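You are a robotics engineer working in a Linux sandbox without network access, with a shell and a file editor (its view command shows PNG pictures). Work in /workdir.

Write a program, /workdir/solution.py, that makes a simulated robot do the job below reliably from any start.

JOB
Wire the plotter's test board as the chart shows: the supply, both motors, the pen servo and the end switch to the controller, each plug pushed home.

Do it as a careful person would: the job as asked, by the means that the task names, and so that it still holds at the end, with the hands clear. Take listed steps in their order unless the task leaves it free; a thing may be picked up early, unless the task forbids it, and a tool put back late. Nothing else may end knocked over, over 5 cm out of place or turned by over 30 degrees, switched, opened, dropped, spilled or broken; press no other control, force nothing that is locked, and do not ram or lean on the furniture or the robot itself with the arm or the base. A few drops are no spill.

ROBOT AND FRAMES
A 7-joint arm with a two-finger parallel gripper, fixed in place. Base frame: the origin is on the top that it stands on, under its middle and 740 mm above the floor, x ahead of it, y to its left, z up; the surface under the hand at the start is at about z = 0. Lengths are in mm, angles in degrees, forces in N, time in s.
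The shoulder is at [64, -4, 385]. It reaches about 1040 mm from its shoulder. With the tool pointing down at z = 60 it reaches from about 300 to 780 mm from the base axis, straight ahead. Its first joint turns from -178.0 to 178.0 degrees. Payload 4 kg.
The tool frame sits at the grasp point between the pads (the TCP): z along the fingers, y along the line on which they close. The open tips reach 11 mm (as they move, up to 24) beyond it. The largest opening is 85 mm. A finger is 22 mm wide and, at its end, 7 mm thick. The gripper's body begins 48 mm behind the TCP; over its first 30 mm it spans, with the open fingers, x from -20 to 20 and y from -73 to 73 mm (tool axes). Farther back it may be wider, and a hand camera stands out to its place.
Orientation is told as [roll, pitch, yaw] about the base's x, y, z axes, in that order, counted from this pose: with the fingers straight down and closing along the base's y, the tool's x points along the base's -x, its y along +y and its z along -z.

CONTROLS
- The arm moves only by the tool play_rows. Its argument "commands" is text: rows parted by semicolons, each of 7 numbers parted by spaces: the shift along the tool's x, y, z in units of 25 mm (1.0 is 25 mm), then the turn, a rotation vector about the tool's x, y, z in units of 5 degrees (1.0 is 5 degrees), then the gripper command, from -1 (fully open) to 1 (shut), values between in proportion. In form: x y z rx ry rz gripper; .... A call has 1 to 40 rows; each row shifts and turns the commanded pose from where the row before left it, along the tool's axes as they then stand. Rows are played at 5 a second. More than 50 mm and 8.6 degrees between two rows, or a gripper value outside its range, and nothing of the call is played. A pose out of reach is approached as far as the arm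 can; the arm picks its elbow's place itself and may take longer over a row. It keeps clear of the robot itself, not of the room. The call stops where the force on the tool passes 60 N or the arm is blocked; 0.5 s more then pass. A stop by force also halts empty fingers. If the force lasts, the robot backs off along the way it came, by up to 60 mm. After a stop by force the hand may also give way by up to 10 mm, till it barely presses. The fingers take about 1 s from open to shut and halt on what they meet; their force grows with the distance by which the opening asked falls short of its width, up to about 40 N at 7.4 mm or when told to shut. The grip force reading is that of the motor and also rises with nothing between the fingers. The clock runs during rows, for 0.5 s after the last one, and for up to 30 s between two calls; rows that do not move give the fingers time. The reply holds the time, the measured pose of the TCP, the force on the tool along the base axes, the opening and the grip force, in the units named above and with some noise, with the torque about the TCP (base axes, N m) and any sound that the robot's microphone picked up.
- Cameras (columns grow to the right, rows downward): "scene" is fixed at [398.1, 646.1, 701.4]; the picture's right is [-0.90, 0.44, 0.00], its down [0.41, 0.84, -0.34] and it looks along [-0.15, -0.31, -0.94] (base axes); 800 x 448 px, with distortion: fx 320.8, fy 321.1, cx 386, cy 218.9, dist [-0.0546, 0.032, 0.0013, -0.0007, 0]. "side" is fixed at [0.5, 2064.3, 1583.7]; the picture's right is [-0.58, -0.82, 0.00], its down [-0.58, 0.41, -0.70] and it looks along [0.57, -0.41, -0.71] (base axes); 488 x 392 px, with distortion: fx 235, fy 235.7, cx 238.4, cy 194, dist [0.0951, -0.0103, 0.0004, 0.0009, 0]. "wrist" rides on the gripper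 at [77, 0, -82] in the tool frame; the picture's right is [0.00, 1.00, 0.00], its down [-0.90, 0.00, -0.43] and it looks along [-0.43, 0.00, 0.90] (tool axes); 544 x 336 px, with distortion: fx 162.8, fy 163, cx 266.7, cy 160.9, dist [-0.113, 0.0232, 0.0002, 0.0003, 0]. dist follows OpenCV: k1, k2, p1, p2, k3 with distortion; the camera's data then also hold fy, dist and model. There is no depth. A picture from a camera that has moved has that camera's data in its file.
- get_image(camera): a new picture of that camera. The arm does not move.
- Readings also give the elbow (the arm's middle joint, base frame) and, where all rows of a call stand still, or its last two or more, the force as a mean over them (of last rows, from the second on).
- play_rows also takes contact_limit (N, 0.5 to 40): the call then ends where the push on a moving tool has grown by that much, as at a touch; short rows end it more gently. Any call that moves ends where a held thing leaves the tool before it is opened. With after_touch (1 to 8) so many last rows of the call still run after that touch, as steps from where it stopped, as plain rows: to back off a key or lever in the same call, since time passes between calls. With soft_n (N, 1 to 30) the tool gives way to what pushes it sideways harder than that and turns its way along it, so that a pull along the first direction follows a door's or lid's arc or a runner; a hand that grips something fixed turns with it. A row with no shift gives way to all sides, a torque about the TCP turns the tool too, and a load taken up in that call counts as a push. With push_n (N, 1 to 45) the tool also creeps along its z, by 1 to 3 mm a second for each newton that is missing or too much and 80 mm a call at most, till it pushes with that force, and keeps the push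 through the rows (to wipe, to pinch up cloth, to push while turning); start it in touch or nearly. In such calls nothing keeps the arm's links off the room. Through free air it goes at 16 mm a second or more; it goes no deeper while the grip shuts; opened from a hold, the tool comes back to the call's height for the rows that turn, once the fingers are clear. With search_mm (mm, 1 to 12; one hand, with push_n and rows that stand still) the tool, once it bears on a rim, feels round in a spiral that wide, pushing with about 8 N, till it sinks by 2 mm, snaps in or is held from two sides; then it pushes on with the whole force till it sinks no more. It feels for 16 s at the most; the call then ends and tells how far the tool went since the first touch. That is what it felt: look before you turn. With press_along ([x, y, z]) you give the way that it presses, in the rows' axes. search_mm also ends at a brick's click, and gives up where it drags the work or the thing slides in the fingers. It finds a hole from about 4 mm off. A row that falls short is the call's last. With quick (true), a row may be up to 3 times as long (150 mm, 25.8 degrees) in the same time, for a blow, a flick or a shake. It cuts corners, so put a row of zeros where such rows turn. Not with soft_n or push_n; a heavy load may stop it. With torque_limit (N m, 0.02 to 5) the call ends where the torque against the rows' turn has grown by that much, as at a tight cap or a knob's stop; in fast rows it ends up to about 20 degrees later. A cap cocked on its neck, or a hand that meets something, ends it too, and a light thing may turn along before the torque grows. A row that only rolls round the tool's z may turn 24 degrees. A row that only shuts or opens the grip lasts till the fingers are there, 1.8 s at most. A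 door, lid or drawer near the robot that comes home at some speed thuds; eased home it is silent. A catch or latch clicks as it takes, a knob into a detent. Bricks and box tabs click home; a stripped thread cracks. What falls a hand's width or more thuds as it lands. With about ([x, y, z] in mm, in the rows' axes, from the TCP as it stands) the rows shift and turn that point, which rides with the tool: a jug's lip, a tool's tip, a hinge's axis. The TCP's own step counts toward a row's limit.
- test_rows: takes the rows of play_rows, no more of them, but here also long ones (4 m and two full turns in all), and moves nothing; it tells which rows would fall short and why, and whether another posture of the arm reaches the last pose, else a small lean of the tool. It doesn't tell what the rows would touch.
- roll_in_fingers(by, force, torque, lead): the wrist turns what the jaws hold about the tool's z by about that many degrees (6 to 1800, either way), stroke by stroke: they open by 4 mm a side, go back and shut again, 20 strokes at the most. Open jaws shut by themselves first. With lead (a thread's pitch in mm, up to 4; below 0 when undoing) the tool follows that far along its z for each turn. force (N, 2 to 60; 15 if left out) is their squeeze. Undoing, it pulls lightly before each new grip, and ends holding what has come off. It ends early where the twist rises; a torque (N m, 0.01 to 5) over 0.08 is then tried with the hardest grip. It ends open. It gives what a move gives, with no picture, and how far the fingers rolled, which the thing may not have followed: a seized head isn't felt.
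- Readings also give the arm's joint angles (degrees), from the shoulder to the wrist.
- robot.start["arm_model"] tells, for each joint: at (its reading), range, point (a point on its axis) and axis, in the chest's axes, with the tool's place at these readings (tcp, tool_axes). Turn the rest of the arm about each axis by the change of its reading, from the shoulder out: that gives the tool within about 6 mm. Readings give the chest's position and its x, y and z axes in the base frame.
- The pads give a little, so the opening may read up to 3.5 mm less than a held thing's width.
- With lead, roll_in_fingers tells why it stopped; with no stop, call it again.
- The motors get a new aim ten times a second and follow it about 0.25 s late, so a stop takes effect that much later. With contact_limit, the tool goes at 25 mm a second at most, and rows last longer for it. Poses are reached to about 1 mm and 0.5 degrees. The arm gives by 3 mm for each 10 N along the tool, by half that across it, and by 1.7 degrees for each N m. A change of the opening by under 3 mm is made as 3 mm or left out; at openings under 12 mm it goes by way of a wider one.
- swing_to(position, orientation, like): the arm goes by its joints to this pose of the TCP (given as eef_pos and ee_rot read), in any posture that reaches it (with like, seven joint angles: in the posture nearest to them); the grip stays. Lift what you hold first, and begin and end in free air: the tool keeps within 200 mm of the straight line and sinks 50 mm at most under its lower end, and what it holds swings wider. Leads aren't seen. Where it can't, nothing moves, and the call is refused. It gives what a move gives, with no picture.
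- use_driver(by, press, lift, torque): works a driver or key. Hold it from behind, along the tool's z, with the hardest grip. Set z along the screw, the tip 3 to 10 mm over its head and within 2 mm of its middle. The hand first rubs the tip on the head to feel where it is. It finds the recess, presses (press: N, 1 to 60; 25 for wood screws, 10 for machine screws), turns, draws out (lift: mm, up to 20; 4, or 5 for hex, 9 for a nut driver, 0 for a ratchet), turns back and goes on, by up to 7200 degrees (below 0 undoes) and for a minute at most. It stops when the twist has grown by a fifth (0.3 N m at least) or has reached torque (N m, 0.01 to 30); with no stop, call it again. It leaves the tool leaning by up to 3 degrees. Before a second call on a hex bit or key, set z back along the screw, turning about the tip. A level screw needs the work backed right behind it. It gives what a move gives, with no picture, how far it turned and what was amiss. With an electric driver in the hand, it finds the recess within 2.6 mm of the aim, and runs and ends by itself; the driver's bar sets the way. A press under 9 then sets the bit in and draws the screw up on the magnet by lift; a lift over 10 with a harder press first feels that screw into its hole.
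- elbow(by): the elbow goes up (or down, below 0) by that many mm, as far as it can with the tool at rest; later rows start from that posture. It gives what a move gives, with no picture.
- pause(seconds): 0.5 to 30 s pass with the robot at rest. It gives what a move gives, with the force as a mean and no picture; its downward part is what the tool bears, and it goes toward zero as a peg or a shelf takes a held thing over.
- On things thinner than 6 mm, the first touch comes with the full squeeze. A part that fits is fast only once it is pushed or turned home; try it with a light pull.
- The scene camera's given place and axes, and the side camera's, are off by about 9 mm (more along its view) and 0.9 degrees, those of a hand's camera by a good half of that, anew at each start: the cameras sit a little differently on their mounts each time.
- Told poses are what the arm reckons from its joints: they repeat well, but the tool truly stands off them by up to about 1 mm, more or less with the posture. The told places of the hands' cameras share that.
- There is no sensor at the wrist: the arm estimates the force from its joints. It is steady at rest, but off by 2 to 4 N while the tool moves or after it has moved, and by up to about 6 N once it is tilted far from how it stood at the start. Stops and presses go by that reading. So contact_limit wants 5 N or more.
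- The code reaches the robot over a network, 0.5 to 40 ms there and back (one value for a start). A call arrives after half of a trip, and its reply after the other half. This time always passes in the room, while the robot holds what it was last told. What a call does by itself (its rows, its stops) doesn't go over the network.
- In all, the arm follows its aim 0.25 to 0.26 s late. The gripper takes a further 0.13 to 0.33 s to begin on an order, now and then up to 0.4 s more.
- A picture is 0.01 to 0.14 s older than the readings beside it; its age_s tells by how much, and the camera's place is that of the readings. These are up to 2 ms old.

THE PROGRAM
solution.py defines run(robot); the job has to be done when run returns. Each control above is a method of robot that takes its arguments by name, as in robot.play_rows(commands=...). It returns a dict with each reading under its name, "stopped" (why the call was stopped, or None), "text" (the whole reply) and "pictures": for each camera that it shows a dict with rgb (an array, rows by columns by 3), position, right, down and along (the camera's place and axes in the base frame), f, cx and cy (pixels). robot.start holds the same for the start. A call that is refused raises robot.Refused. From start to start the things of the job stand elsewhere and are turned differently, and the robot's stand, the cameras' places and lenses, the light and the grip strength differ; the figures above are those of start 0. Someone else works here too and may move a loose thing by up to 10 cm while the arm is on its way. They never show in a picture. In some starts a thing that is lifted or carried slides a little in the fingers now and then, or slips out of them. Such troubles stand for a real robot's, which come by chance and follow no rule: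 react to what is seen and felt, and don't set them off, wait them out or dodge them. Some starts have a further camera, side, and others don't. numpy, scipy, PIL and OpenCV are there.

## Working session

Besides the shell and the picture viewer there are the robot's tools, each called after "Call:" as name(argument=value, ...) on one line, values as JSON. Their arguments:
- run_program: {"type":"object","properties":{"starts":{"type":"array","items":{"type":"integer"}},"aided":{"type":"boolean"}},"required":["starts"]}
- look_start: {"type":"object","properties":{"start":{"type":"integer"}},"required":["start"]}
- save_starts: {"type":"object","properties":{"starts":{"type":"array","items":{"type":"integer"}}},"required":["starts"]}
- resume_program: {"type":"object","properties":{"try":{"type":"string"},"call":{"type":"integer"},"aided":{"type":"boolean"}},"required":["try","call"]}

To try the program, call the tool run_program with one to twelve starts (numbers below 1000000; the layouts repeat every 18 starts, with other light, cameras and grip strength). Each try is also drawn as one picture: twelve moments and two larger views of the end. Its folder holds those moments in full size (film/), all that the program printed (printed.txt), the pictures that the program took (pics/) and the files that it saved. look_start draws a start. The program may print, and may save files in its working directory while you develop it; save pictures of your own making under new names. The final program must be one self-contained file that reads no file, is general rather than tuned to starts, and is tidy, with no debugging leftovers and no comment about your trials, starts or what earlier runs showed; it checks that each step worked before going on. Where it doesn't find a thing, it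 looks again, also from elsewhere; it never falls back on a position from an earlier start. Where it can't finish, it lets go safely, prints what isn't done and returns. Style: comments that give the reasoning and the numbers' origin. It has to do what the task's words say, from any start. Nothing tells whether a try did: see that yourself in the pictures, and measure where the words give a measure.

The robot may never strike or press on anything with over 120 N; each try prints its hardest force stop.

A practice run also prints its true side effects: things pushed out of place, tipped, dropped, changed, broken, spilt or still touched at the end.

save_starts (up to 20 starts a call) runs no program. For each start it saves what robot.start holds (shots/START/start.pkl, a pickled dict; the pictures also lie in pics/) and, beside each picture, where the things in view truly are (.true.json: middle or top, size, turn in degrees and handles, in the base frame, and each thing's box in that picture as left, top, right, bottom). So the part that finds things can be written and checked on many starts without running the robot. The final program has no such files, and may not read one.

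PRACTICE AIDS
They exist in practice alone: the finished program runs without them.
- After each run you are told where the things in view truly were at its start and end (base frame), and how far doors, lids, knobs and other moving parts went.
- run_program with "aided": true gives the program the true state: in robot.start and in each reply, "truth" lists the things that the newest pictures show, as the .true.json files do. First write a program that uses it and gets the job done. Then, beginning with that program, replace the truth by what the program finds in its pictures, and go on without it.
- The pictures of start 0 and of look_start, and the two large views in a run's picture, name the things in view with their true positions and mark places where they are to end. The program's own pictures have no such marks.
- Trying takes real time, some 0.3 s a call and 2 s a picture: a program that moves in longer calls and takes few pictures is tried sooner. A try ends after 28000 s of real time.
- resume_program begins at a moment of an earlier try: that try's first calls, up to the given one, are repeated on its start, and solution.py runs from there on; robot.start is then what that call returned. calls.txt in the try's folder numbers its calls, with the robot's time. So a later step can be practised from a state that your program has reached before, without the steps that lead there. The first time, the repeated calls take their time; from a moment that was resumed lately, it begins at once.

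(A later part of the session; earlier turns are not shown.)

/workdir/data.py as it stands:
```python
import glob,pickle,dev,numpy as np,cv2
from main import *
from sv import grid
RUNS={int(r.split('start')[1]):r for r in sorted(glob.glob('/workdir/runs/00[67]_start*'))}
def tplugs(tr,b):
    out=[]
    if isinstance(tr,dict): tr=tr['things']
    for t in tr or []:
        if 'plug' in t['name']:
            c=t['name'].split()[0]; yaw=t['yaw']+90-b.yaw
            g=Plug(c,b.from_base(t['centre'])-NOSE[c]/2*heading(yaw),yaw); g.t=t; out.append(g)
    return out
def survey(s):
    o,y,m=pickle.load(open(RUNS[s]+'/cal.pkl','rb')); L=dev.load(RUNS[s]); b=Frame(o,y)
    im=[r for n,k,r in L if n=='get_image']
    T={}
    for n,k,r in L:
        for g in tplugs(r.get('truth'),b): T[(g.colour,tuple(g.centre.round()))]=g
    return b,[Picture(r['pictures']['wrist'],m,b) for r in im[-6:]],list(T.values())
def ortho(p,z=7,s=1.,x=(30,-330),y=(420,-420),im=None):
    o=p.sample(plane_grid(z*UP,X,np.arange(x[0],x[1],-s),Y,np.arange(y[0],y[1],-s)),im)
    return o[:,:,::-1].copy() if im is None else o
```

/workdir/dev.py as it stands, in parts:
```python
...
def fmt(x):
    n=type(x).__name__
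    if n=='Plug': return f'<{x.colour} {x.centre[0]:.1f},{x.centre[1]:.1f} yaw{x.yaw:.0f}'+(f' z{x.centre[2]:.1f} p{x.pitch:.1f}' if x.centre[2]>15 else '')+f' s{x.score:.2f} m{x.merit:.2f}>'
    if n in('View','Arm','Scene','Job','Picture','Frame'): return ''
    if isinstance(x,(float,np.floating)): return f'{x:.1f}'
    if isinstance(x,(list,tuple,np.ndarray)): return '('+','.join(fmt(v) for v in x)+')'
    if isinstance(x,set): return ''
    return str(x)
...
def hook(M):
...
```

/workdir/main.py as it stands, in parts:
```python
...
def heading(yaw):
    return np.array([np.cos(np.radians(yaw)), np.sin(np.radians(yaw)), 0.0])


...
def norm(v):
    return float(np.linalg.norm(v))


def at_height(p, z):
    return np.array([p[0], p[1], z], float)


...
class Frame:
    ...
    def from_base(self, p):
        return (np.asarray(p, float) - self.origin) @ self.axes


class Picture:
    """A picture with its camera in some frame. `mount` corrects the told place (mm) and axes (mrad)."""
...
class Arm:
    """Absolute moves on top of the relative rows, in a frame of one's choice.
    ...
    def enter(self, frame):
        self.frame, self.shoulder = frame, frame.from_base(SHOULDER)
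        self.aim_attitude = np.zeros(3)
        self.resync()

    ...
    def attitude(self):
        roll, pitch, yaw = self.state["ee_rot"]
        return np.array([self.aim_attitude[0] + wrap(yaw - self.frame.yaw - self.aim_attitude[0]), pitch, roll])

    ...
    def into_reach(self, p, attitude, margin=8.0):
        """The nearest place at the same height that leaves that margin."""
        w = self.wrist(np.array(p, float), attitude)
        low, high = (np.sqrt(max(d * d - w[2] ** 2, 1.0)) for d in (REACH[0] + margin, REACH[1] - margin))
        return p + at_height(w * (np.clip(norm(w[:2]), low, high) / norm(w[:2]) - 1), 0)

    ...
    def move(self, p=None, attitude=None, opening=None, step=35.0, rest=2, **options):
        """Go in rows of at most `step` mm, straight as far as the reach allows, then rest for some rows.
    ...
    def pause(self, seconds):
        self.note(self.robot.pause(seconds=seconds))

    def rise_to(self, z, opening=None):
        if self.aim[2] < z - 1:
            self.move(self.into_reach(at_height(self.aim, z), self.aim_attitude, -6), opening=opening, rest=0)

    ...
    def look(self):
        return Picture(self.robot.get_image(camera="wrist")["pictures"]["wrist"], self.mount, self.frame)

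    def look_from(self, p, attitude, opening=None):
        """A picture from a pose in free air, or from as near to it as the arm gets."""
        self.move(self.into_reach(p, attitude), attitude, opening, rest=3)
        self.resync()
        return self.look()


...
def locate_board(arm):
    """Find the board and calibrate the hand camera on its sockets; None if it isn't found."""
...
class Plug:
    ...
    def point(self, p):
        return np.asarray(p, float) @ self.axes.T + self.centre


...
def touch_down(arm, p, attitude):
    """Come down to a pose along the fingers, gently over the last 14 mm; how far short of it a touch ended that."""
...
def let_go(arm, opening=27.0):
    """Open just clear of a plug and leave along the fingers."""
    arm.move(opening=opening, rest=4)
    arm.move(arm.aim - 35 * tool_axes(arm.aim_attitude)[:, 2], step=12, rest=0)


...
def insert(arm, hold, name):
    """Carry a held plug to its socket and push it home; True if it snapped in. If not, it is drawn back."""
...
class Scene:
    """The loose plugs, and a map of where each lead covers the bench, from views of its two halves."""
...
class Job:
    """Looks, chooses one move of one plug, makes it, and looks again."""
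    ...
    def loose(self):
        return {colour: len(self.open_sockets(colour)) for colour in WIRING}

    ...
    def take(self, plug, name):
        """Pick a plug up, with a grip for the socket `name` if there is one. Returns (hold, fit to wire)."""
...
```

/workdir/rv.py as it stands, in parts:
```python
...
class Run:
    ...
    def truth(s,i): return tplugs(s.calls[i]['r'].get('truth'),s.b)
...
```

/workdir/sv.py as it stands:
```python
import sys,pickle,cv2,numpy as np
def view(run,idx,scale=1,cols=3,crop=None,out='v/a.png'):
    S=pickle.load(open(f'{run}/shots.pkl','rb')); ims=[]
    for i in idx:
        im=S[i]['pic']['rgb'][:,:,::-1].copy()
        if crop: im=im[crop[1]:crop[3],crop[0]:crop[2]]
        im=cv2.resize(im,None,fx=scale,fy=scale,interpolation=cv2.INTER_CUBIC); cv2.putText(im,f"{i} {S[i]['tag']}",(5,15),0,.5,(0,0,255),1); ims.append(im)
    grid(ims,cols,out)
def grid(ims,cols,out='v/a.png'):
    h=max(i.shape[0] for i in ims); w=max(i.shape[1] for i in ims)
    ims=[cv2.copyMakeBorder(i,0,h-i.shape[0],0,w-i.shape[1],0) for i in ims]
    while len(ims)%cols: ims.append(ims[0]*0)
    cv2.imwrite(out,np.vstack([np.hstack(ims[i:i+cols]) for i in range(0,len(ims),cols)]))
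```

View /workdir/v/a.png

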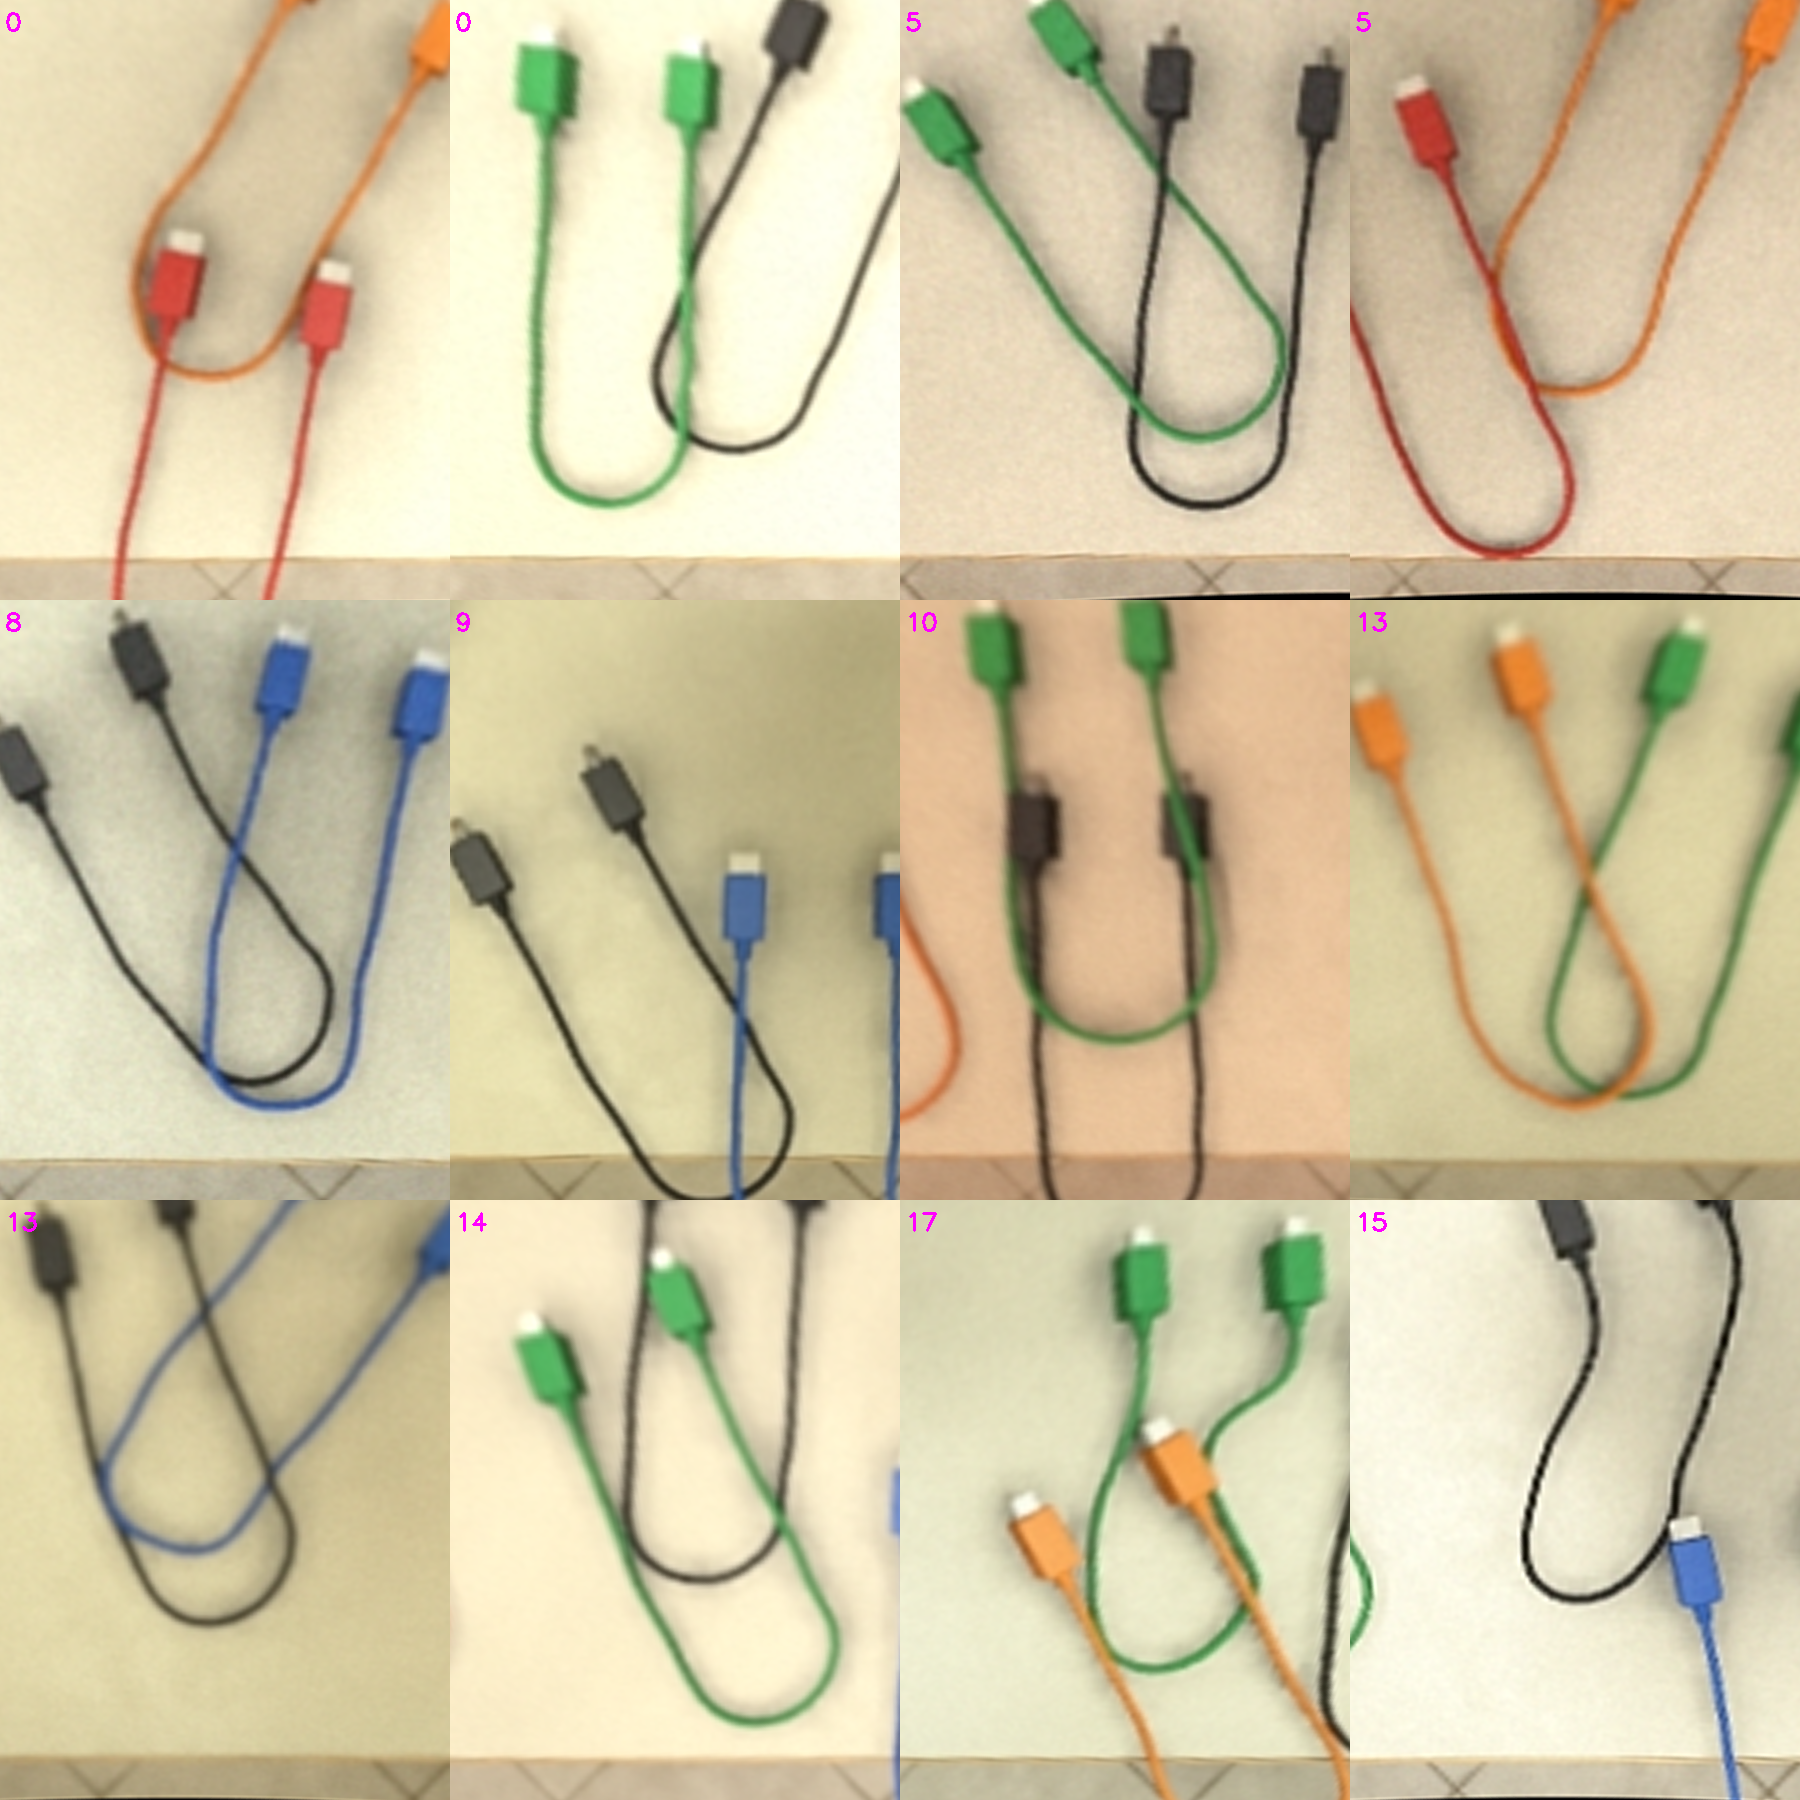

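```bash
cd /workdir && python3 - <<'E'
import rv,glob,numpy as np,dev
from main import *
for r in sorted(glob.glob('runs/01[23]_start*')):
    R=rv.Run(r)
    first=next(c['i'] for c in R.calls if c['tag']=='touch_down')
    seen={}; out=[]
    for c in R.calls[:first]:
        T=R.truth(c['i'])
        for g in T:
            k=g.t['name']
            if k in seen and norm(seen[k][1]-g.centre)>4: out.append((k,seen[k][0],c['i'],dev.fmt(g.centre-seen[k][1])))
            seen[k]=(c['i'],g.centre)
    print(r,first,out[:6])
print([g.t for g in R.truth(17)][:2])
E
```

```text
runs/012_start0 24 [('black plug', 0, 0, '(-24.9,-55.0,0.0)'), ('red plug', 0, 0, '(-11.9,-59.0,0.0)'), ('blue plug', 0, 0, '(-33.9,-50.0,0.0)'), ('orange plug', 0, 0, '(-29.9,-52.0,0.0)'), ('green plug', 0, 0, '(-3.9,-58.0,0.0)'), ('black plug', 0, 1, '(24.9,55.0,0.0)')]
runs/012_start1 24 [('black plug', 0, 0, '(20.0,-56.5,0.0)'), ('red plug', 0, 0, '(-26.0,-54.5,0.0)'), ('blue plug', 0, 0, '(-17.5,-57.3,0.0)'), ('orange plug', 0, 0, '(30.6,-51.5,0.0)'), ('green plug', 0, 0, '(12.2,-58.7,0.0)'), ('black plug', 0, 1, '(-20.0,56.5,0.0)')]
runs/012_start11 23 [('black plug', 0, 0, '(0.0,-60.0,0.0)'), ('red plug', 0, 0, '(5.0,-60.0,0.0)'), ('blue plug', 0, 0, '(-20.0,-57.0,0.0)'), ('orange plug', 0, 0, '(-12.0,-59.0,0.0)'), ('green plug', 0, 0, '(9.0,-59.0,0.0)'), ('black plug', 0, 1, '(-0.0,60.0,0.0)')]
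runs/012_start13 24 [('black plug', 0, 0, '(27.2,-46.8,0.0)'), ('red plug', 0, 0, '(2.4,-60.1,0.0)'), ('blue plug', 0, 0, '(-32.3,-49.7,0.0)'), ('orange plug', 0, 0, '(22.1,-55.6,0.0)'), ('green plug', 0, 0, '(-20.9,-56.5,0.0)'), ('black plug', 0, 1, '(-27.2,46.8,0.0)')]
runs/012_start15 24 [('black plug', 0, 0, '(20.1,-56.0,0.0)'), ('red plug', 0, 0, '(24.1,-55.0,0.0)'), ('blue plug', 0, 0, '(13.1,-59.0,0.0)'), ('orange plug', 0, 0, '(-7.9,-59.0,0.0)'), ('green plug', 0, 0, '(27.1,-52.9,0.0)'), ('black plug', 0, 1, '(-20.1,56.0,0.0)')]
runs/012_start2 23 [('black plug', 0, 0, '(7.8,-60.1,0.0)'), ('red plug', 0, 0, '(-8.4,-59.4,0.0)'), ('blue plug', 0, 0, '(-31.8,-51.6,0.0)'), ('orange plug', 0, 0, '(-35.3,-49.5,0.0)'), ('green plug', 0, 0, '(24.8,-55.8,0.0)'), ('black plug', 0, 1, '(-7.8,60.1,0.0)')]
runs/012_start3 24 [('black plug', 0, 0, '(-10.4,-55.4,0.0)'), ('red plug', 0, 0, '(11.5,-59.4,0.0)'), ('blue plug', 0, 0, '(-13.3,-58.8,0.0)'), ('orange plug', 0, 0, '(-26.7,-53.8,0.0)'), ('green plug', 0, 0, '(6.5,-54.3,0.0)'), ('black plug', 0, 1, '(10.4,55.4,0.0)')]
runs/012_start4 24 [('black plug', 0, 0, '(-22.1,-49.0,0.0)'), ('red plug', 0, 0, '(-22.1,-55.8,0.0)'), ('blue plug', 0, 0, '(-31.2,-50.8,0.0)'), ('orange plug', 0, 0, '(26.0,-54.5,0.0)'), ('green plug', 0, 0, '(9.0,-58.7,0.0)'), ('black plug', 0, 1, '(22.1,49.0,0.0)')]
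runs/012_start6 24 [('black plug', 0, 0, '(16.0,-57.0,0.0)'), ('red plug', 0, 0, '(-7.0,-60.0,0.0)'), ('blue plug', 0, 0, '(16.0,-57.0,0.0)'), ('orange plug', 0, 0, '(-7.0,-60.0,0.0)'), ('green plug', 0, 0, '(-37.0,-47.0,0.0)'), ('black plug', 0, 1, '(-16.0,57.0,0.0)')]
runs/012_start7 24 [('black plug', 0, 0, '(-3.9,-60.0,0.0)'), ('red plug', 0, 0, '(-22.9,-55.0,0.0)'), ('blue plug', 0, 0, '(-18.9,-57.0,0.0)'), ('orange plug', 0, 0, '(-18.9,-57.0,0.0)'), ('green plug', 0, 0, '(7.1,-60.0,0.0)'), ('black plug', 0, 1, '(3.9,60.0,0.0)')]
runs/013_start10 29 [('black plug', 0, 0, '(1.2,-60.0,0.0)'), ('red plug', 0, 0, '(35.2,-48.9,0.0)'), ('blue plug', 0, 0, '(12.2,-59.0,0.0)'), ('orange plug', 0, 0, '(22.2,-54.9,0.0)'), ('green plug', 0, 0, '(7.2,-59.0,0.0)'), ('black plug', 0, 1, '(-1.2,60.0,0.0)')]
runs/013_start11 23 [('black plug', 0, 0, '(0.0,-60.0,0.0)'), ('red plug', 0, 0, '(5.0,-60.0,0.0)'), ('blue plug', 0, 0, '(-20.0,-57.0,0.0)'), ('orange plug', 0, 0, '(-12.0,-59.0,0.0)'), ('green plug', 0, 0, '(9.0,-59.0,0.0)'), ('black plug', 0, 1, '(-0.0,60.0,0.0)')]
runs/013_start12 23 [('black plug', 0, 0, '(-0.4,-26.4,0.0)'), ('red plug', 0, 0, '(-8.4,-59.4,0.0)'), ('blue plug', 0, 0, '(4.3,-59.4,0.0)'), ('orange plug', 0, 0, '(-0.6,-60.1,0.0)'), ('green plug', 0, 0, '(-17.6,-57.6,0.0)'), ('black plug', 0, 1, '(0.4,26.4,0.0)')]
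runs/013_start14 24 [('black plug', 0, 0, '(-4.9,-60.1,0.0)'), ('red plug', 0, 0, '(19.8,-56.6,0.0)'), ('blue plug', 0, 0, '(-2.8,-60.8,0.0)'), ('orange plug', 0, 0, '(27.6,-53.0,0.0)'), ('green plug', 0, 0, '(26.2,-50.2,0.0)'), ('black plug', 0, 1, '(4.9,60.1,0.0)')]
runs/013_start17 23 [('black plug', 0, 0, '(-9.8,-59.4,0.0)'), ('red plug', 0, 0, '(33.3,-50.2,0.0)'), ('blue plug', 0, 0, '(0.8,-60.1,0.0)'), ('orange plug', 0, 0, '(29.8,-52.3,0.0)'), ('green plug', 0, 0, '(3.6,-60.1,0.0)'), ('black plug', 0, 1, '(9.8,59.4,0.0)')]
runs/013_start18 23 [('black plug', 0, 0, '(-24.9,-55.0,0.0)'), ('red plug', 0, 0, '(-11.9,-59.0,0.0)'), ('blue plug', 0, 0, '(-33.9,-50.1,0.0)'), ('orange plug', 0, 0, '(-29.9,-52.0,0.0)'), ('green plug', 0, 0, '(-3.9,-58.0,0.0)'), ('black plug', 0, 1, '(24.9,55.0,0.0)')]
runs/013_start2 23 [('black plug', 0, 0, '(7.8,-60.1,0.0)'), ('red plug', 0, 0, '(-8.4,-59.4,0.0)'), ('blue plug', 0, 0, '(-31.8,-51.6,0.0)'), ('orange plug', 0, 0, '(-35.3,-49.5,0.0)'), ('green plug', 0, 0, '(24.8,-55.8,0.0)'), ('black plug', 0, 1, '(-7.8,60.1,0.0)')]
runs/013_start25 23 [('black plug', 0, 0, '(-3.9,-60.0,0.0)'), ('red plug', 0, 0, '(-22.9,-55.0,0.0)'), ('blue plug', 0, 0, '(-18.9,-57.0,0.0)'), ('orange plug', 0, 0, '(-18.9,-57.0,0.0)'), ('green plug', 0, 0, '(7.1,-60.0,0.0)'), ('black plug', 0, 1, '(3.9,60.0,0.0)')]
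runs/013_start33 24 [('black plug', 0, 0, '(20.0,-56.0,0.0)'), ('red plug', 0, 0, '(24.0,-55.0,0.0)'), ('blue plug', 0, 0, '(13.0,-59.0,0.0)'), ('orange plug', 0, 0, '(-8.0,-59.0,0.0)'), ('green plug', 0, 0, '(27.0,-53.0,0.0)'), ('black plug', 0, 1, '(-20.0,56.0,0.0)')]
runs/013_start5 24 [('black plug', 0, 0, '(-7.8,-58.5,0.0)'), ('red plug', 0, 0, '(23.9,-53.5,0.0)'), ('blue plug', 0, 0, '(-12.8,-58.0,0.0)'), ('orange plug', 0, 0, '(-20.5,-55.9,0.0)'), ('green plug', 0, 0, '(36.1,-48.9,0.0)'), ('black plug', 0, 1, '(7.8,58.5,0.0)')]
runs/013_start8 24 [('black plug', 0, 0, '(40.9,-47.8,0.0)'), ('red plug', 0, 0, '(-4.0,-51.1,0.0)'), ('blue plug', 0, 0, '(-10.0,-55.1,0.0)'), ('orange plug', 0, 0, '(-0.0,-60.7,0.0)'), ('green plug', 0, 0, '(-13.0,-58.0,0.0)'), ('black plug', 0, 1, '(-40.9,47.8,0.0)')]
runs/013_start9 23 [('black plug', 0, 0, '(29.8,-52.4,0.0)'), ('red plug', 0, 0, '(28.3,-52.3,0.0)'), ('blue plug', 0, 0, '(0.0,-60.9,0.0)'), ('orange plug', 0, 0, '(6.4,-58.7,0.0)'), ('green plug', 0, 0, '(-4.9,-60.1,0.0)'), ('black plug', 0, 1, '(-29.8,52.4,0.0)')]
[{'name': 'black plug', 'centre': [500.0, 63.0, 7.0], 'size': [16.0, 13.0, 35.0], 'yaw': 163.0, 'tilt': 90, 'foot_top_z': [0.0, 13.0]}, {'name': 'black plug', 'centre': [442.0, 79.0, 7.0], 'size': [16.0, 13.0, 35.0], 'yaw': 164.0, 'tilt': 90, 'foot_top_z': [0.0, 13.0]}]
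```

```bash
cd /workdir && grep -h fit_raised runs/01[23]_*/trace.txt | grep -v 'z42.3' | sed 's/.*shift (\([^,]*\),\([^,]*\),.*/\1/' | sort -n | awk '{a[NR]=$1} END{print NR; for(i=1;i<=12;i++) printf "%s ",a[i]; print ""; for(i=NR-12;i<=NR;i++) printf "%s ",a[i]}'; echo; cat runs/013_start8/printed.txt | head -20
```

```text
149
-2.6 -2.4 -2.2 -2.0 -1.8 -1.8 -1.6 -1.6 -1.6 -1.2 -1.2 -1.2 
3.2 3.4 3.6 3.8 4.4 5.0 5.4 6.8 6.8 6.8 7.0 9.4 10.0 
All ten plugs are home.
real 1079
```

```bash
cd /workdir && python3 - <<'E'
import rv,glob,cv2,numpy as np
from data import ortho
from sv import grid
from main import *
runs={}
for r in sorted(glob.glob('runs/01[23]_start*')):
    runs[int(r.split('start')[1])%18]=r
ims=[]
for k in sorted(runs):
    R=rv.Run(runs[k])
    p=Picture(R.calls[0]['r']['pictures']['scene'],frame=R.b)
    im=ortho(p,z=0,s=3.6,x=(600,-400),y=(700,-900))
    sh=R.b.from_base([0,0,0]); cv2.circle(im,(int((700-sh[1])/3.6),int((600-sh[0])/3.6)),20,(255,0,255),1)
    for y in range(-800,700,200): cv2.putText(im,str(y),(int((700-y)/3.6)-10,270),0,.35,(255,0,255),1)
    cv2.putText(im,str(k),(5,30),0,.8,(255,0,255),2); ims.append(im)
grid(ims,4,'v/a.png')
print(set(t['name'] for t in (R.calls[0]['r']['truth']['things'] if isinstance(R.calls[0]['r']['truth'],dict) else R.calls[0]['r']['truth'])))
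E
```

```text
{'red plug', 'orange lead', 'black plug', 'orange plug', 'blue plug', 'red lead', 'green plug', 'wiring chart', 'black lead', 'blue lead', 'green lead'}
```

View /workdir/v/a.png

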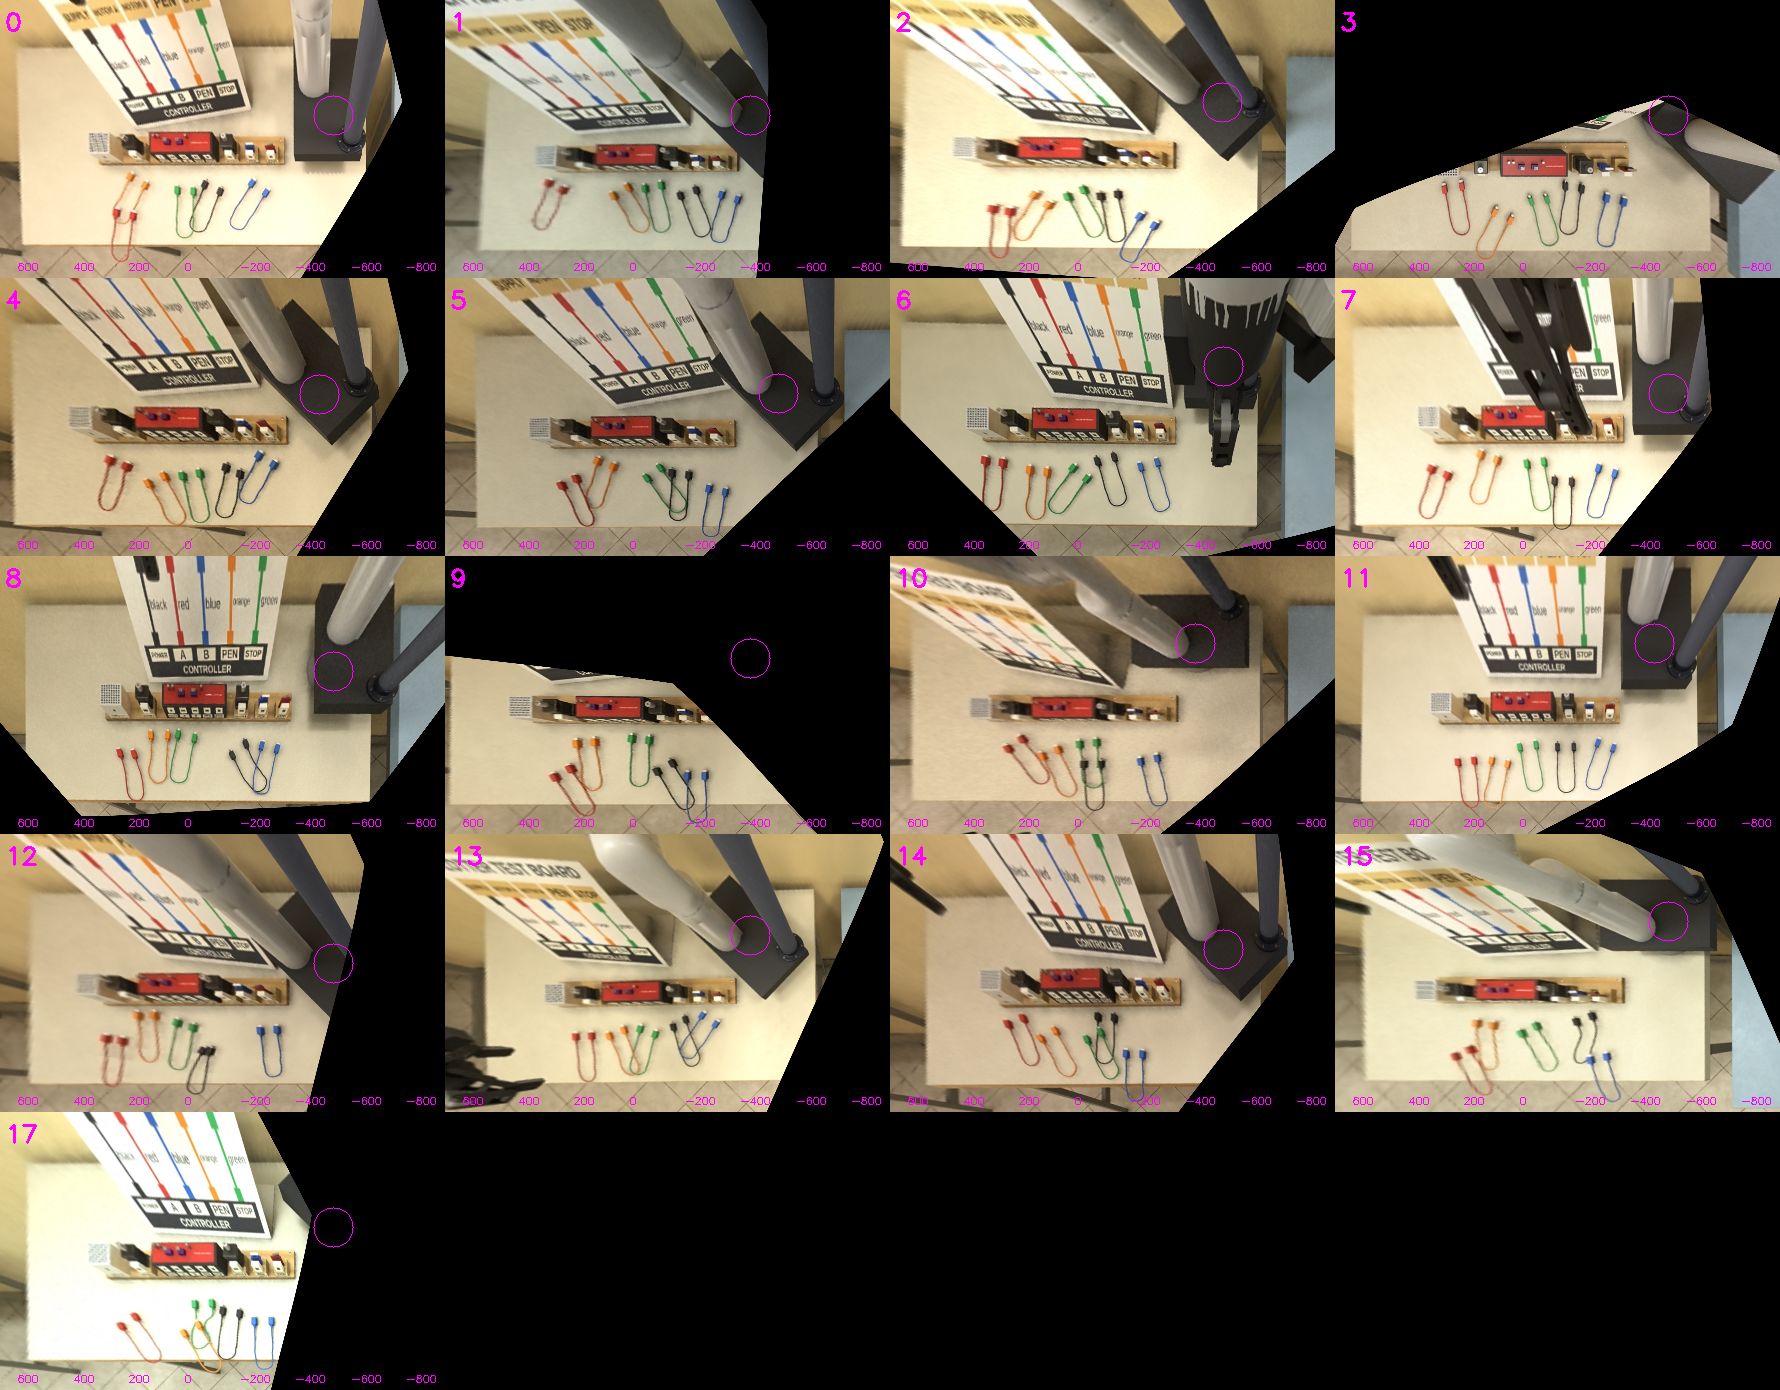

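```bash
cd /workdir && cat > solution.py <<'E'
import sys,time; sys.path.insert(0,'/workdir')
import main,dev,cv2
from main import *
from data import tplugs
def T(arm,colour,label,save=None):
    r=arm.robot.get_image(camera='scene')
    G=[g for g in tplugs(r.get('truth'),arm.frame) if g.colour==colour]
    print(label,'tcp',dev.fmt(arm.p),round(arm.attitude[0]),'|',[(dev.fmt(g.centre),round(g.yaw),g.t['tilt'],g.t['foot_top_z']) for g in G])
def run(robot):
    robot=dev.Rec(robot); dev.hook(main)
    arm=Arm(robot); arm.enter(locate_board(arm)); job=Job(arm)
    for colour,k,psi in (('blue',0,-90),('black',0,-150),('green',1,-90)):
        scene=Scene(arm,job.loose()); plug=scene.plugs[colour][k]; mate=scene.plugs[colour][1-k]
        hold,_=job.take(plug,None); T(arm,colour,'picked')
        top=mate.point([-45,0,0]); att=arm.aim_attitude.copy()
        for z in (200,300,360,430):
            arm.move(arm.into_reach(at_height(top,z),att),att,step=15); T(arm,colour,'up')
        start={'blue':[-150,-230],'black':[-60,-380],'green':[-150,60]}[colour]
        att=np.array([psi,0,0.]); arm.move(at_height(start,430),att,step=15); T(arm,colour,'over'); arm.pause(1.5); T(arm,colour,'rest')
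        for s,z in ((20,390),(60,365),(110,330),(160,270),(210,190),(240,110)):
            arm.move(at_height(start,z)+s*heading(psi),att,step=15); T(arm,colour,'down')
        p=arm.aim.copy(); touch_down(arm,at_height(p,26),att); let_go(arm); T(arm,colour,'left')
    arm.rise_to(150); arm.look_from([-110,-400,220],[0,0,0],85.); arm.look_from([-110,-100,220],[0,0,0],85.)
E
```

```text
(no output)
```

Call:
run_program(starts=[11,2], aided=true)

```text
start 11: the program ran to its end; ended at 210 s after 157 calls; force stops 0; side effects: none; picture: runs/014_start11/film.png
truly, at the start (base frame, mm): black lead middle [312.0, 472.0, 3.0]; black plug middle [343.0, 368.0, 7.0], turned 180.0 degrees; black plug middle [283.0, 368.0, 7.0], turned 180.0 degrees; red lead middle [668.0, 524.0, 3.0]; red plug middle [708.0, 423.0, 7.0], turned -175.0 degrees; red plug middle [648.0, 418.0, 7.0], turned -175.0 degrees; blue lead middle [198.0, 462.0, 3.0]; blue plug middle [194.0, 354.0, 7.0], turned 161.0 degrees; blue plug middle [137.0, 374.0, 7.0], turned 161.0 degrees; orange lead middle [575.0, 526.0, 3.0]; orange plug middle [583.0, 419.0, 7.0], turned 168.0 degrees; orange plug middle [524.0, 431.0, 7.0], turned 168.0 degrees; green lead middle [436.0, 468.0, 3.0]; green plug middle [481.0, 370.0, 7.0], turned -172.0 degrees; green plug middle [422.0, 361.0, 7.0], turned -172.0 degrees; wiring chart middle [390.0, 18.0, 133.0], turned 179.0 degrees
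truly, at the end (base frame, mm): black lead middle [65.0, 471.0, 5.0]; black plug middle [53.0, 324.0, 7.0], turned 164.0 degrees; black plug middle [-55.0, 558.0, 7.0], turned 55.0 degrees; red lead middle [668.0, 524.0, 3.0]; red plug middle [708.0, 423.0, 7.0], turned -175.0 degrees; red plug middle [648.0, 418.0, 7.0], turned -175.0 degrees; blue lead middle [105.0, 458.0, 4.0]; blue plug middle [227.0, 444.0, 7.0], turned 95.0 degrees; blue plug middle [-2.0, 411.0, 11.0], turned -69.0 degrees; orange lead middle [575.0, 526.0, 3.0]; orange plug middle [583.0, 419.0, 7.0], turned 168.0 degrees; orange plug middle [524.0, 432.0, 7.0], turned 168.0 degrees; green lead middle [413.0, 381.0, 6.0]; green plug middle [265.0, 436.0, 8.0], turned 65.0 degrees; green plug middle [552.0, 453.0, 10.0], turned -55.0 degrees; wiring chart middle [390.0, 18.0, 133.0], turned 179.0 degrees
) -150 | [('(-45.2,-380.8,16.8)', 20, 18, [-2.0, 37.0]), ('(-158.1,-436.1,312.8)', -150, 91, [306.0, 320.0])]
down tcp (-199.0,-459.2,272.3) -150 | [('(-53.3,-379.5,12.8)', 16, 50, [-6.0, 32.0]), ('(-201.1,-461.1,252.8)', -150, 91, [247.0, 260.0])]
down tcp (-241.9,-483.9,192.2) -150 | [('(-49.8,-381.6,7.8)', 106, 90, [0.0, 16.0]), ('(-244.1,-486.1,172.8)', -150, 91, [166.0, 180.0])]
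down tcp (-268.1,-498.6,112.8) -150 | [('(-48.3,-382.4,7.8)', 112, 87, [0.0, 17.0]), ('(-271.1,-500.1,93.8)', -150, 91, [87.0, 100.0])]
left tcp (-267.8,-499.4,61.0) -150 | [('(-44.3,-396.0,6.8)', -16, 90, [0.0, 13.0]), ('(-271.4,-501.7,6.8)', -125, 86, [-1.0, 15.0])]
picked tcp (-92.3,29.9,105.2) 9 | [('(-90.2,30.1,86.8)', 9, 90, [80.0, 93.0]), ('(-81.2,-29.8,6.8)', 7, 90, [0.0, 14.0])]
up tcp (-125.5,-38.0,199.7) 9 | [('(-123.2,-37.9,180.8)', 9, 90, [175.0, 188.0]), ('(-75.9,-40.3,8.8)', -80, 84, [-1.0, 19.0])]
up tcp (-125.5,-39.2,300.3) 9 | [('(-123.2,-38.9,281.8)', 9, 90, [275.0, 288.0]), ('(-93.6,-47.6,13.8)', -114, 47, [-4.0, 33.0])]
up tcp (-125.4,-38.6,360.3) 9 | [('(-123.2,-37.9,341.8)', 9, 90, [335.0, 348.0]), ('(-148.6,-55.5,22.8)', -153, 11, [4.0, 41.0])]
up tcp (-125.2,-38.8,430.1) 9 | [('(-123.2,-38.9,411.8)', 9, 90, [405.0, 418.0]), ('(-175.5,-54.8,89.8)', -157, 5, [73.0, 108.0])]
over tcp (-149.5,59.0,430.5) -90 | [('(-149.3,56.7,411.8)', -90, 90, [406.0, 419.0]), ('(-172.0,73.9,92.8)', 109, 13, [74.0, 112.0])]
rest tcp (-149.5,59.0,430.5) -90 | [('(-149.3,56.7,411.8)', -90, 90, [406.0, 419.0]), ('(-162.3,105.8,89.8)', 105, 6, [72.0, 108.0])]
down tcp (-149.0,39.2,390.4) -90 | [('(-149.3,36.7,371.8)', -90, 90, [365.0, 379.0]), ('(-161.4,105.8,50.8)', 103, 3, [34.0, 69.0])]
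down tcp (-148.9,-1.4,365.4) -90 | [('(-149.2,-4.3,346.8)', -90, 90, [340.0, 354.0]), ('(-160.6,83.7,27.8)', 100, 5, [10.0, 46.0])]
down tcp (-149.7,-51.2,330.6) -90 | [('(-150.2,-53.3,311.8)', -90, 90, [306.0, 319.0]), ('(-160.6,82.7,22.8)', 100, 12, [5.0, 41.0])]
down tcp (-149.9,-100.1,270.3) -90 | [('(-150.2,-102.3,251.8)', -90, 90, [245.0, 259.0]), ('(-159.9,89.7,13.8)', 95, 50, [-4.0, 32.0])]
down tcp (-149.8,-149.4,190.5) -90 | [('(-150.2,-152.3,171.8)', -90, 90, [166.0, 179.0]), ('(-159.9,100.7,9.8)', 49, 79, [-1.0, 22.0])]
down tcp (-150.3,-180.0,110.6) -90 | [('(-150.1,-182.3,91.8)', -90, 90, [86.0, 99.0]), ('(-161.3,103.1,9.8)', 9, 78, [-2.0, 21.0])]
left tcp (-150.3,-179.5,62.5) -90 | [('(-150.4,-181.7,7.8)', -115, 83, [-1.0, 16.0]), ('(-167.0,98.4,9.8)', 125, 78, [-2.0, 21.0])]

start 2: the program ran to its end; ended at 213 s after 157 calls; force stops 0; side effects: none; picture: runs/014_start2/film.png
truly, at the start (base frame, mm): black lead middle [572.0, 39.0, 3.0]; black plug middle [533.0, -62.0, 7.0], turned 143.0 degrees; black plug middle [485.0, -25.0, 7.0], turned 143.0 degrees; red lead middle [895.0, -204.0, 3.0]; red plug middle [830.0, -290.0, 7.0], turned 126.0 degrees; red plug middle [794.0, -242.0, 7.0], turned 126.0 degrees; blue lead middle [577.0, 140.0, 2.0]; blue plug middle [483.0, 87.0, 7.0], turned 103.0 degrees; blue plug middle [469.0, 146.0, 7.0], turned 103.0 degrees; orange lead middle [789.0, -175.0, 3.0]; orange plug middle [692.0, -223.0, 7.0], turned 100.0 degrees; orange plug middle [682.0, -163.0, 7.0], turned 100.0 degrees; green lead middle [625.0, -33.0, 3.0]; green plug middle [617.0, -141.0, 7.0], turned 159.0 degrees; green plug middle [560.0, -119.0, 7.0], turned 159.0 degrees; wiring chart middle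 [316.0, -315.0, 133.0], turned 130.0 degrees
truly, at the end (base frame, mm): black lead middle [380.0, 219.0, 5.0]; black plug middle [265.0, 129.0, 7.0], turned 115.0 degrees; black plug middle [352.0, 363.0, 7.0], turned 14.0 degrees; red lead middle [895.0, -204.0, 3.0]; red plug middle [830.0, -290.0, 7.0], turned 126.0 degrees; red plug middle [794.0, -242.0, 7.0], turned 126.0 degrees; blue lead middle [405.0, 175.0, 4.0]; blue plug middle [469.0, 74.0, 7.0], turned 44.0 degrees; blue plug middle [297.0, 210.0, 11.0], turned -110.0 degrees; orange lead middle [789.0, -175.0, 3.0]; orange plug middle [692.0, -223.0, 7.0], turned 100.0 degrees; orange plug middle [682.0, -163.0, 7.0], turned 100.0 degrees; green lead middle [559.0, -58.0, 11.0]; green plug middle [498.0, 47.0, 9.0], turned -135.0 degrees; green plug middle [665.0, -134.0, 7.0], turned 48.0 degrees; wiring chart middle [316.0, -315.0, 133.0], turned 130.0 degrees
| [('(-50.2,-383.1,16.7)', 18, 18, [-2.0, 37.0]), ('(-156.7,-437.2,310.7)', -149, 95, [303.0, 319.0])]
down tcp (-197.9,-460.4,269.7) -150 | [('(-58.7,-383.0,12.7)', 16, 49, [-6.0, 32.0]), ('(-199.8,-461.9,250.7)', -149, 95, [243.0, 259.0])]
down tcp (-240.8,-485.5,189.9) -150 | [('(-52.9,-384.6,7.7)', 109, 89, [0.0, 17.0]), ('(-243.0,-486.6,170.7)', -149, 95, [164.0, 179.0])]
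down tcp (-266.3,-500.3,109.8) -150 | [('(-52.1,-385.2,8.7)', 111, 86, [-1.0, 18.0]), ('(-268.5,-502.1,90.7)', -149, 95, [83.0, 99.0])]
left tcp (-267.4,-499.8,64.3) -150 | [('(-49.6,-401.1,6.7)', -15, 90, [0.0, 13.0]), ('(-271.4,-502.0,6.7)', -121, 86, [-1.0, 15.0])]
picked tcp (-107.6,32.3,105.0) 24 | [('(-106.9,33.9,86.7)', 24, 90, [80.0, 93.0]), ('(-83.0,-19.8,6.7)', 23, 90, [0.0, 14.0])]
up tcp (-122.9,-41.4,199.7) 24 | [('(-121.9,-40.3,181.7)', 24, 90, [175.0, 188.0]), ('(-74.7,-28.1,8.7)', -64, 84, [-1.0, 19.0])]
up tcp (-122.6,-41.5,300.2) 24 | [('(-121.9,-40.3,281.7)', 24, 90, [275.0, 288.0]), ('(-88.6,-39.7,14.7)', -99, 46, [-4.0, 34.0])]
up tcp (-122.7,-41.9,359.9) 24 | [('(-121.1,-41.0,340.7)', 24, 90, [335.0, 348.0]), ('(-140.1,-62.1,22.7)', -137, 12, [4.0, 41.0])]
up tcp (-123.1,-42.3,429.8) 24 | [('(-121.9,-41.7,410.7)', 24, 90, [405.0, 418.0]), ('(-190.7,-79.4,91.7)', -144, 2, [75.0, 110.0])]
over tcp (-150.3,58.9,430.0) -90 | [('(-150.7,57.3,411.7)', -89, 90, [405.0, 418.0]), ('(-176.1,69.4,93.7)', 110, 14, [75.0, 113.0])]
rest tcp (-150.3,58.9,430.3) -90 | [('(-150.7,57.3,411.7)', -89, 90, [405.0, 419.0]), ('(-166.4,100.4,90.7)', 106, 7, [72.0, 109.0])]
down tcp (-150.7,38.9,390.7) -90 | [('(-151.3,36.8,371.7)', -90, 90, [366.0, 379.0]), ('(-165.8,103.9,50.7)', 104, 4, [34.0, 69.0])]
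down tcp (-149.9,-0.7,365.9) -90 | [('(-150.7,-2.1,346.7)', -90, 90, [341.0, 354.0]), ('(-163.9,86.2,28.7)', 101, 4, [11.0, 47.0])]
down tcp (-150.1,-50.7,330.2) -90 | [('(-150.7,-53.0,311.7)', -90, 90, [305.0, 318.0]), ('(-161.8,72.7,16.7)', 101, 17, [-1.0, 36.0])]
down tcp (-150.5,-100.5,270.5) -90 | [('(-150.8,-102.5,251.7)', -90, 90, [246.0, 259.0]), ('(-156.8,67.0,13.7)', 92, 53, [-5.0, 32.0])]
down tcp (-150.3,-150.1,189.8) -90 | [('(-150.9,-152.0,170.7)', -90, 90, [165.0, 178.0]), ('(-155.5,64.4,7.7)', 70, 90, [0.0, 16.0])]
down tcp (-149.7,-179.6,110.2) -90 | [('(-150.9,-181.7,91.7)', -90, 90, [85.0, 98.0]), ('(-151.1,71.4,9.7)', -82, 90, [0.0, 20.0])]
left tcp (-149.9,-179.8,63.8) -90 | [('(-153.1,-183.3,8.7)', 90, 90, [0.0, 18.0]), ('(-143.0,70.7,6.7)', -87, 90, [0.0, 13.0])]
```

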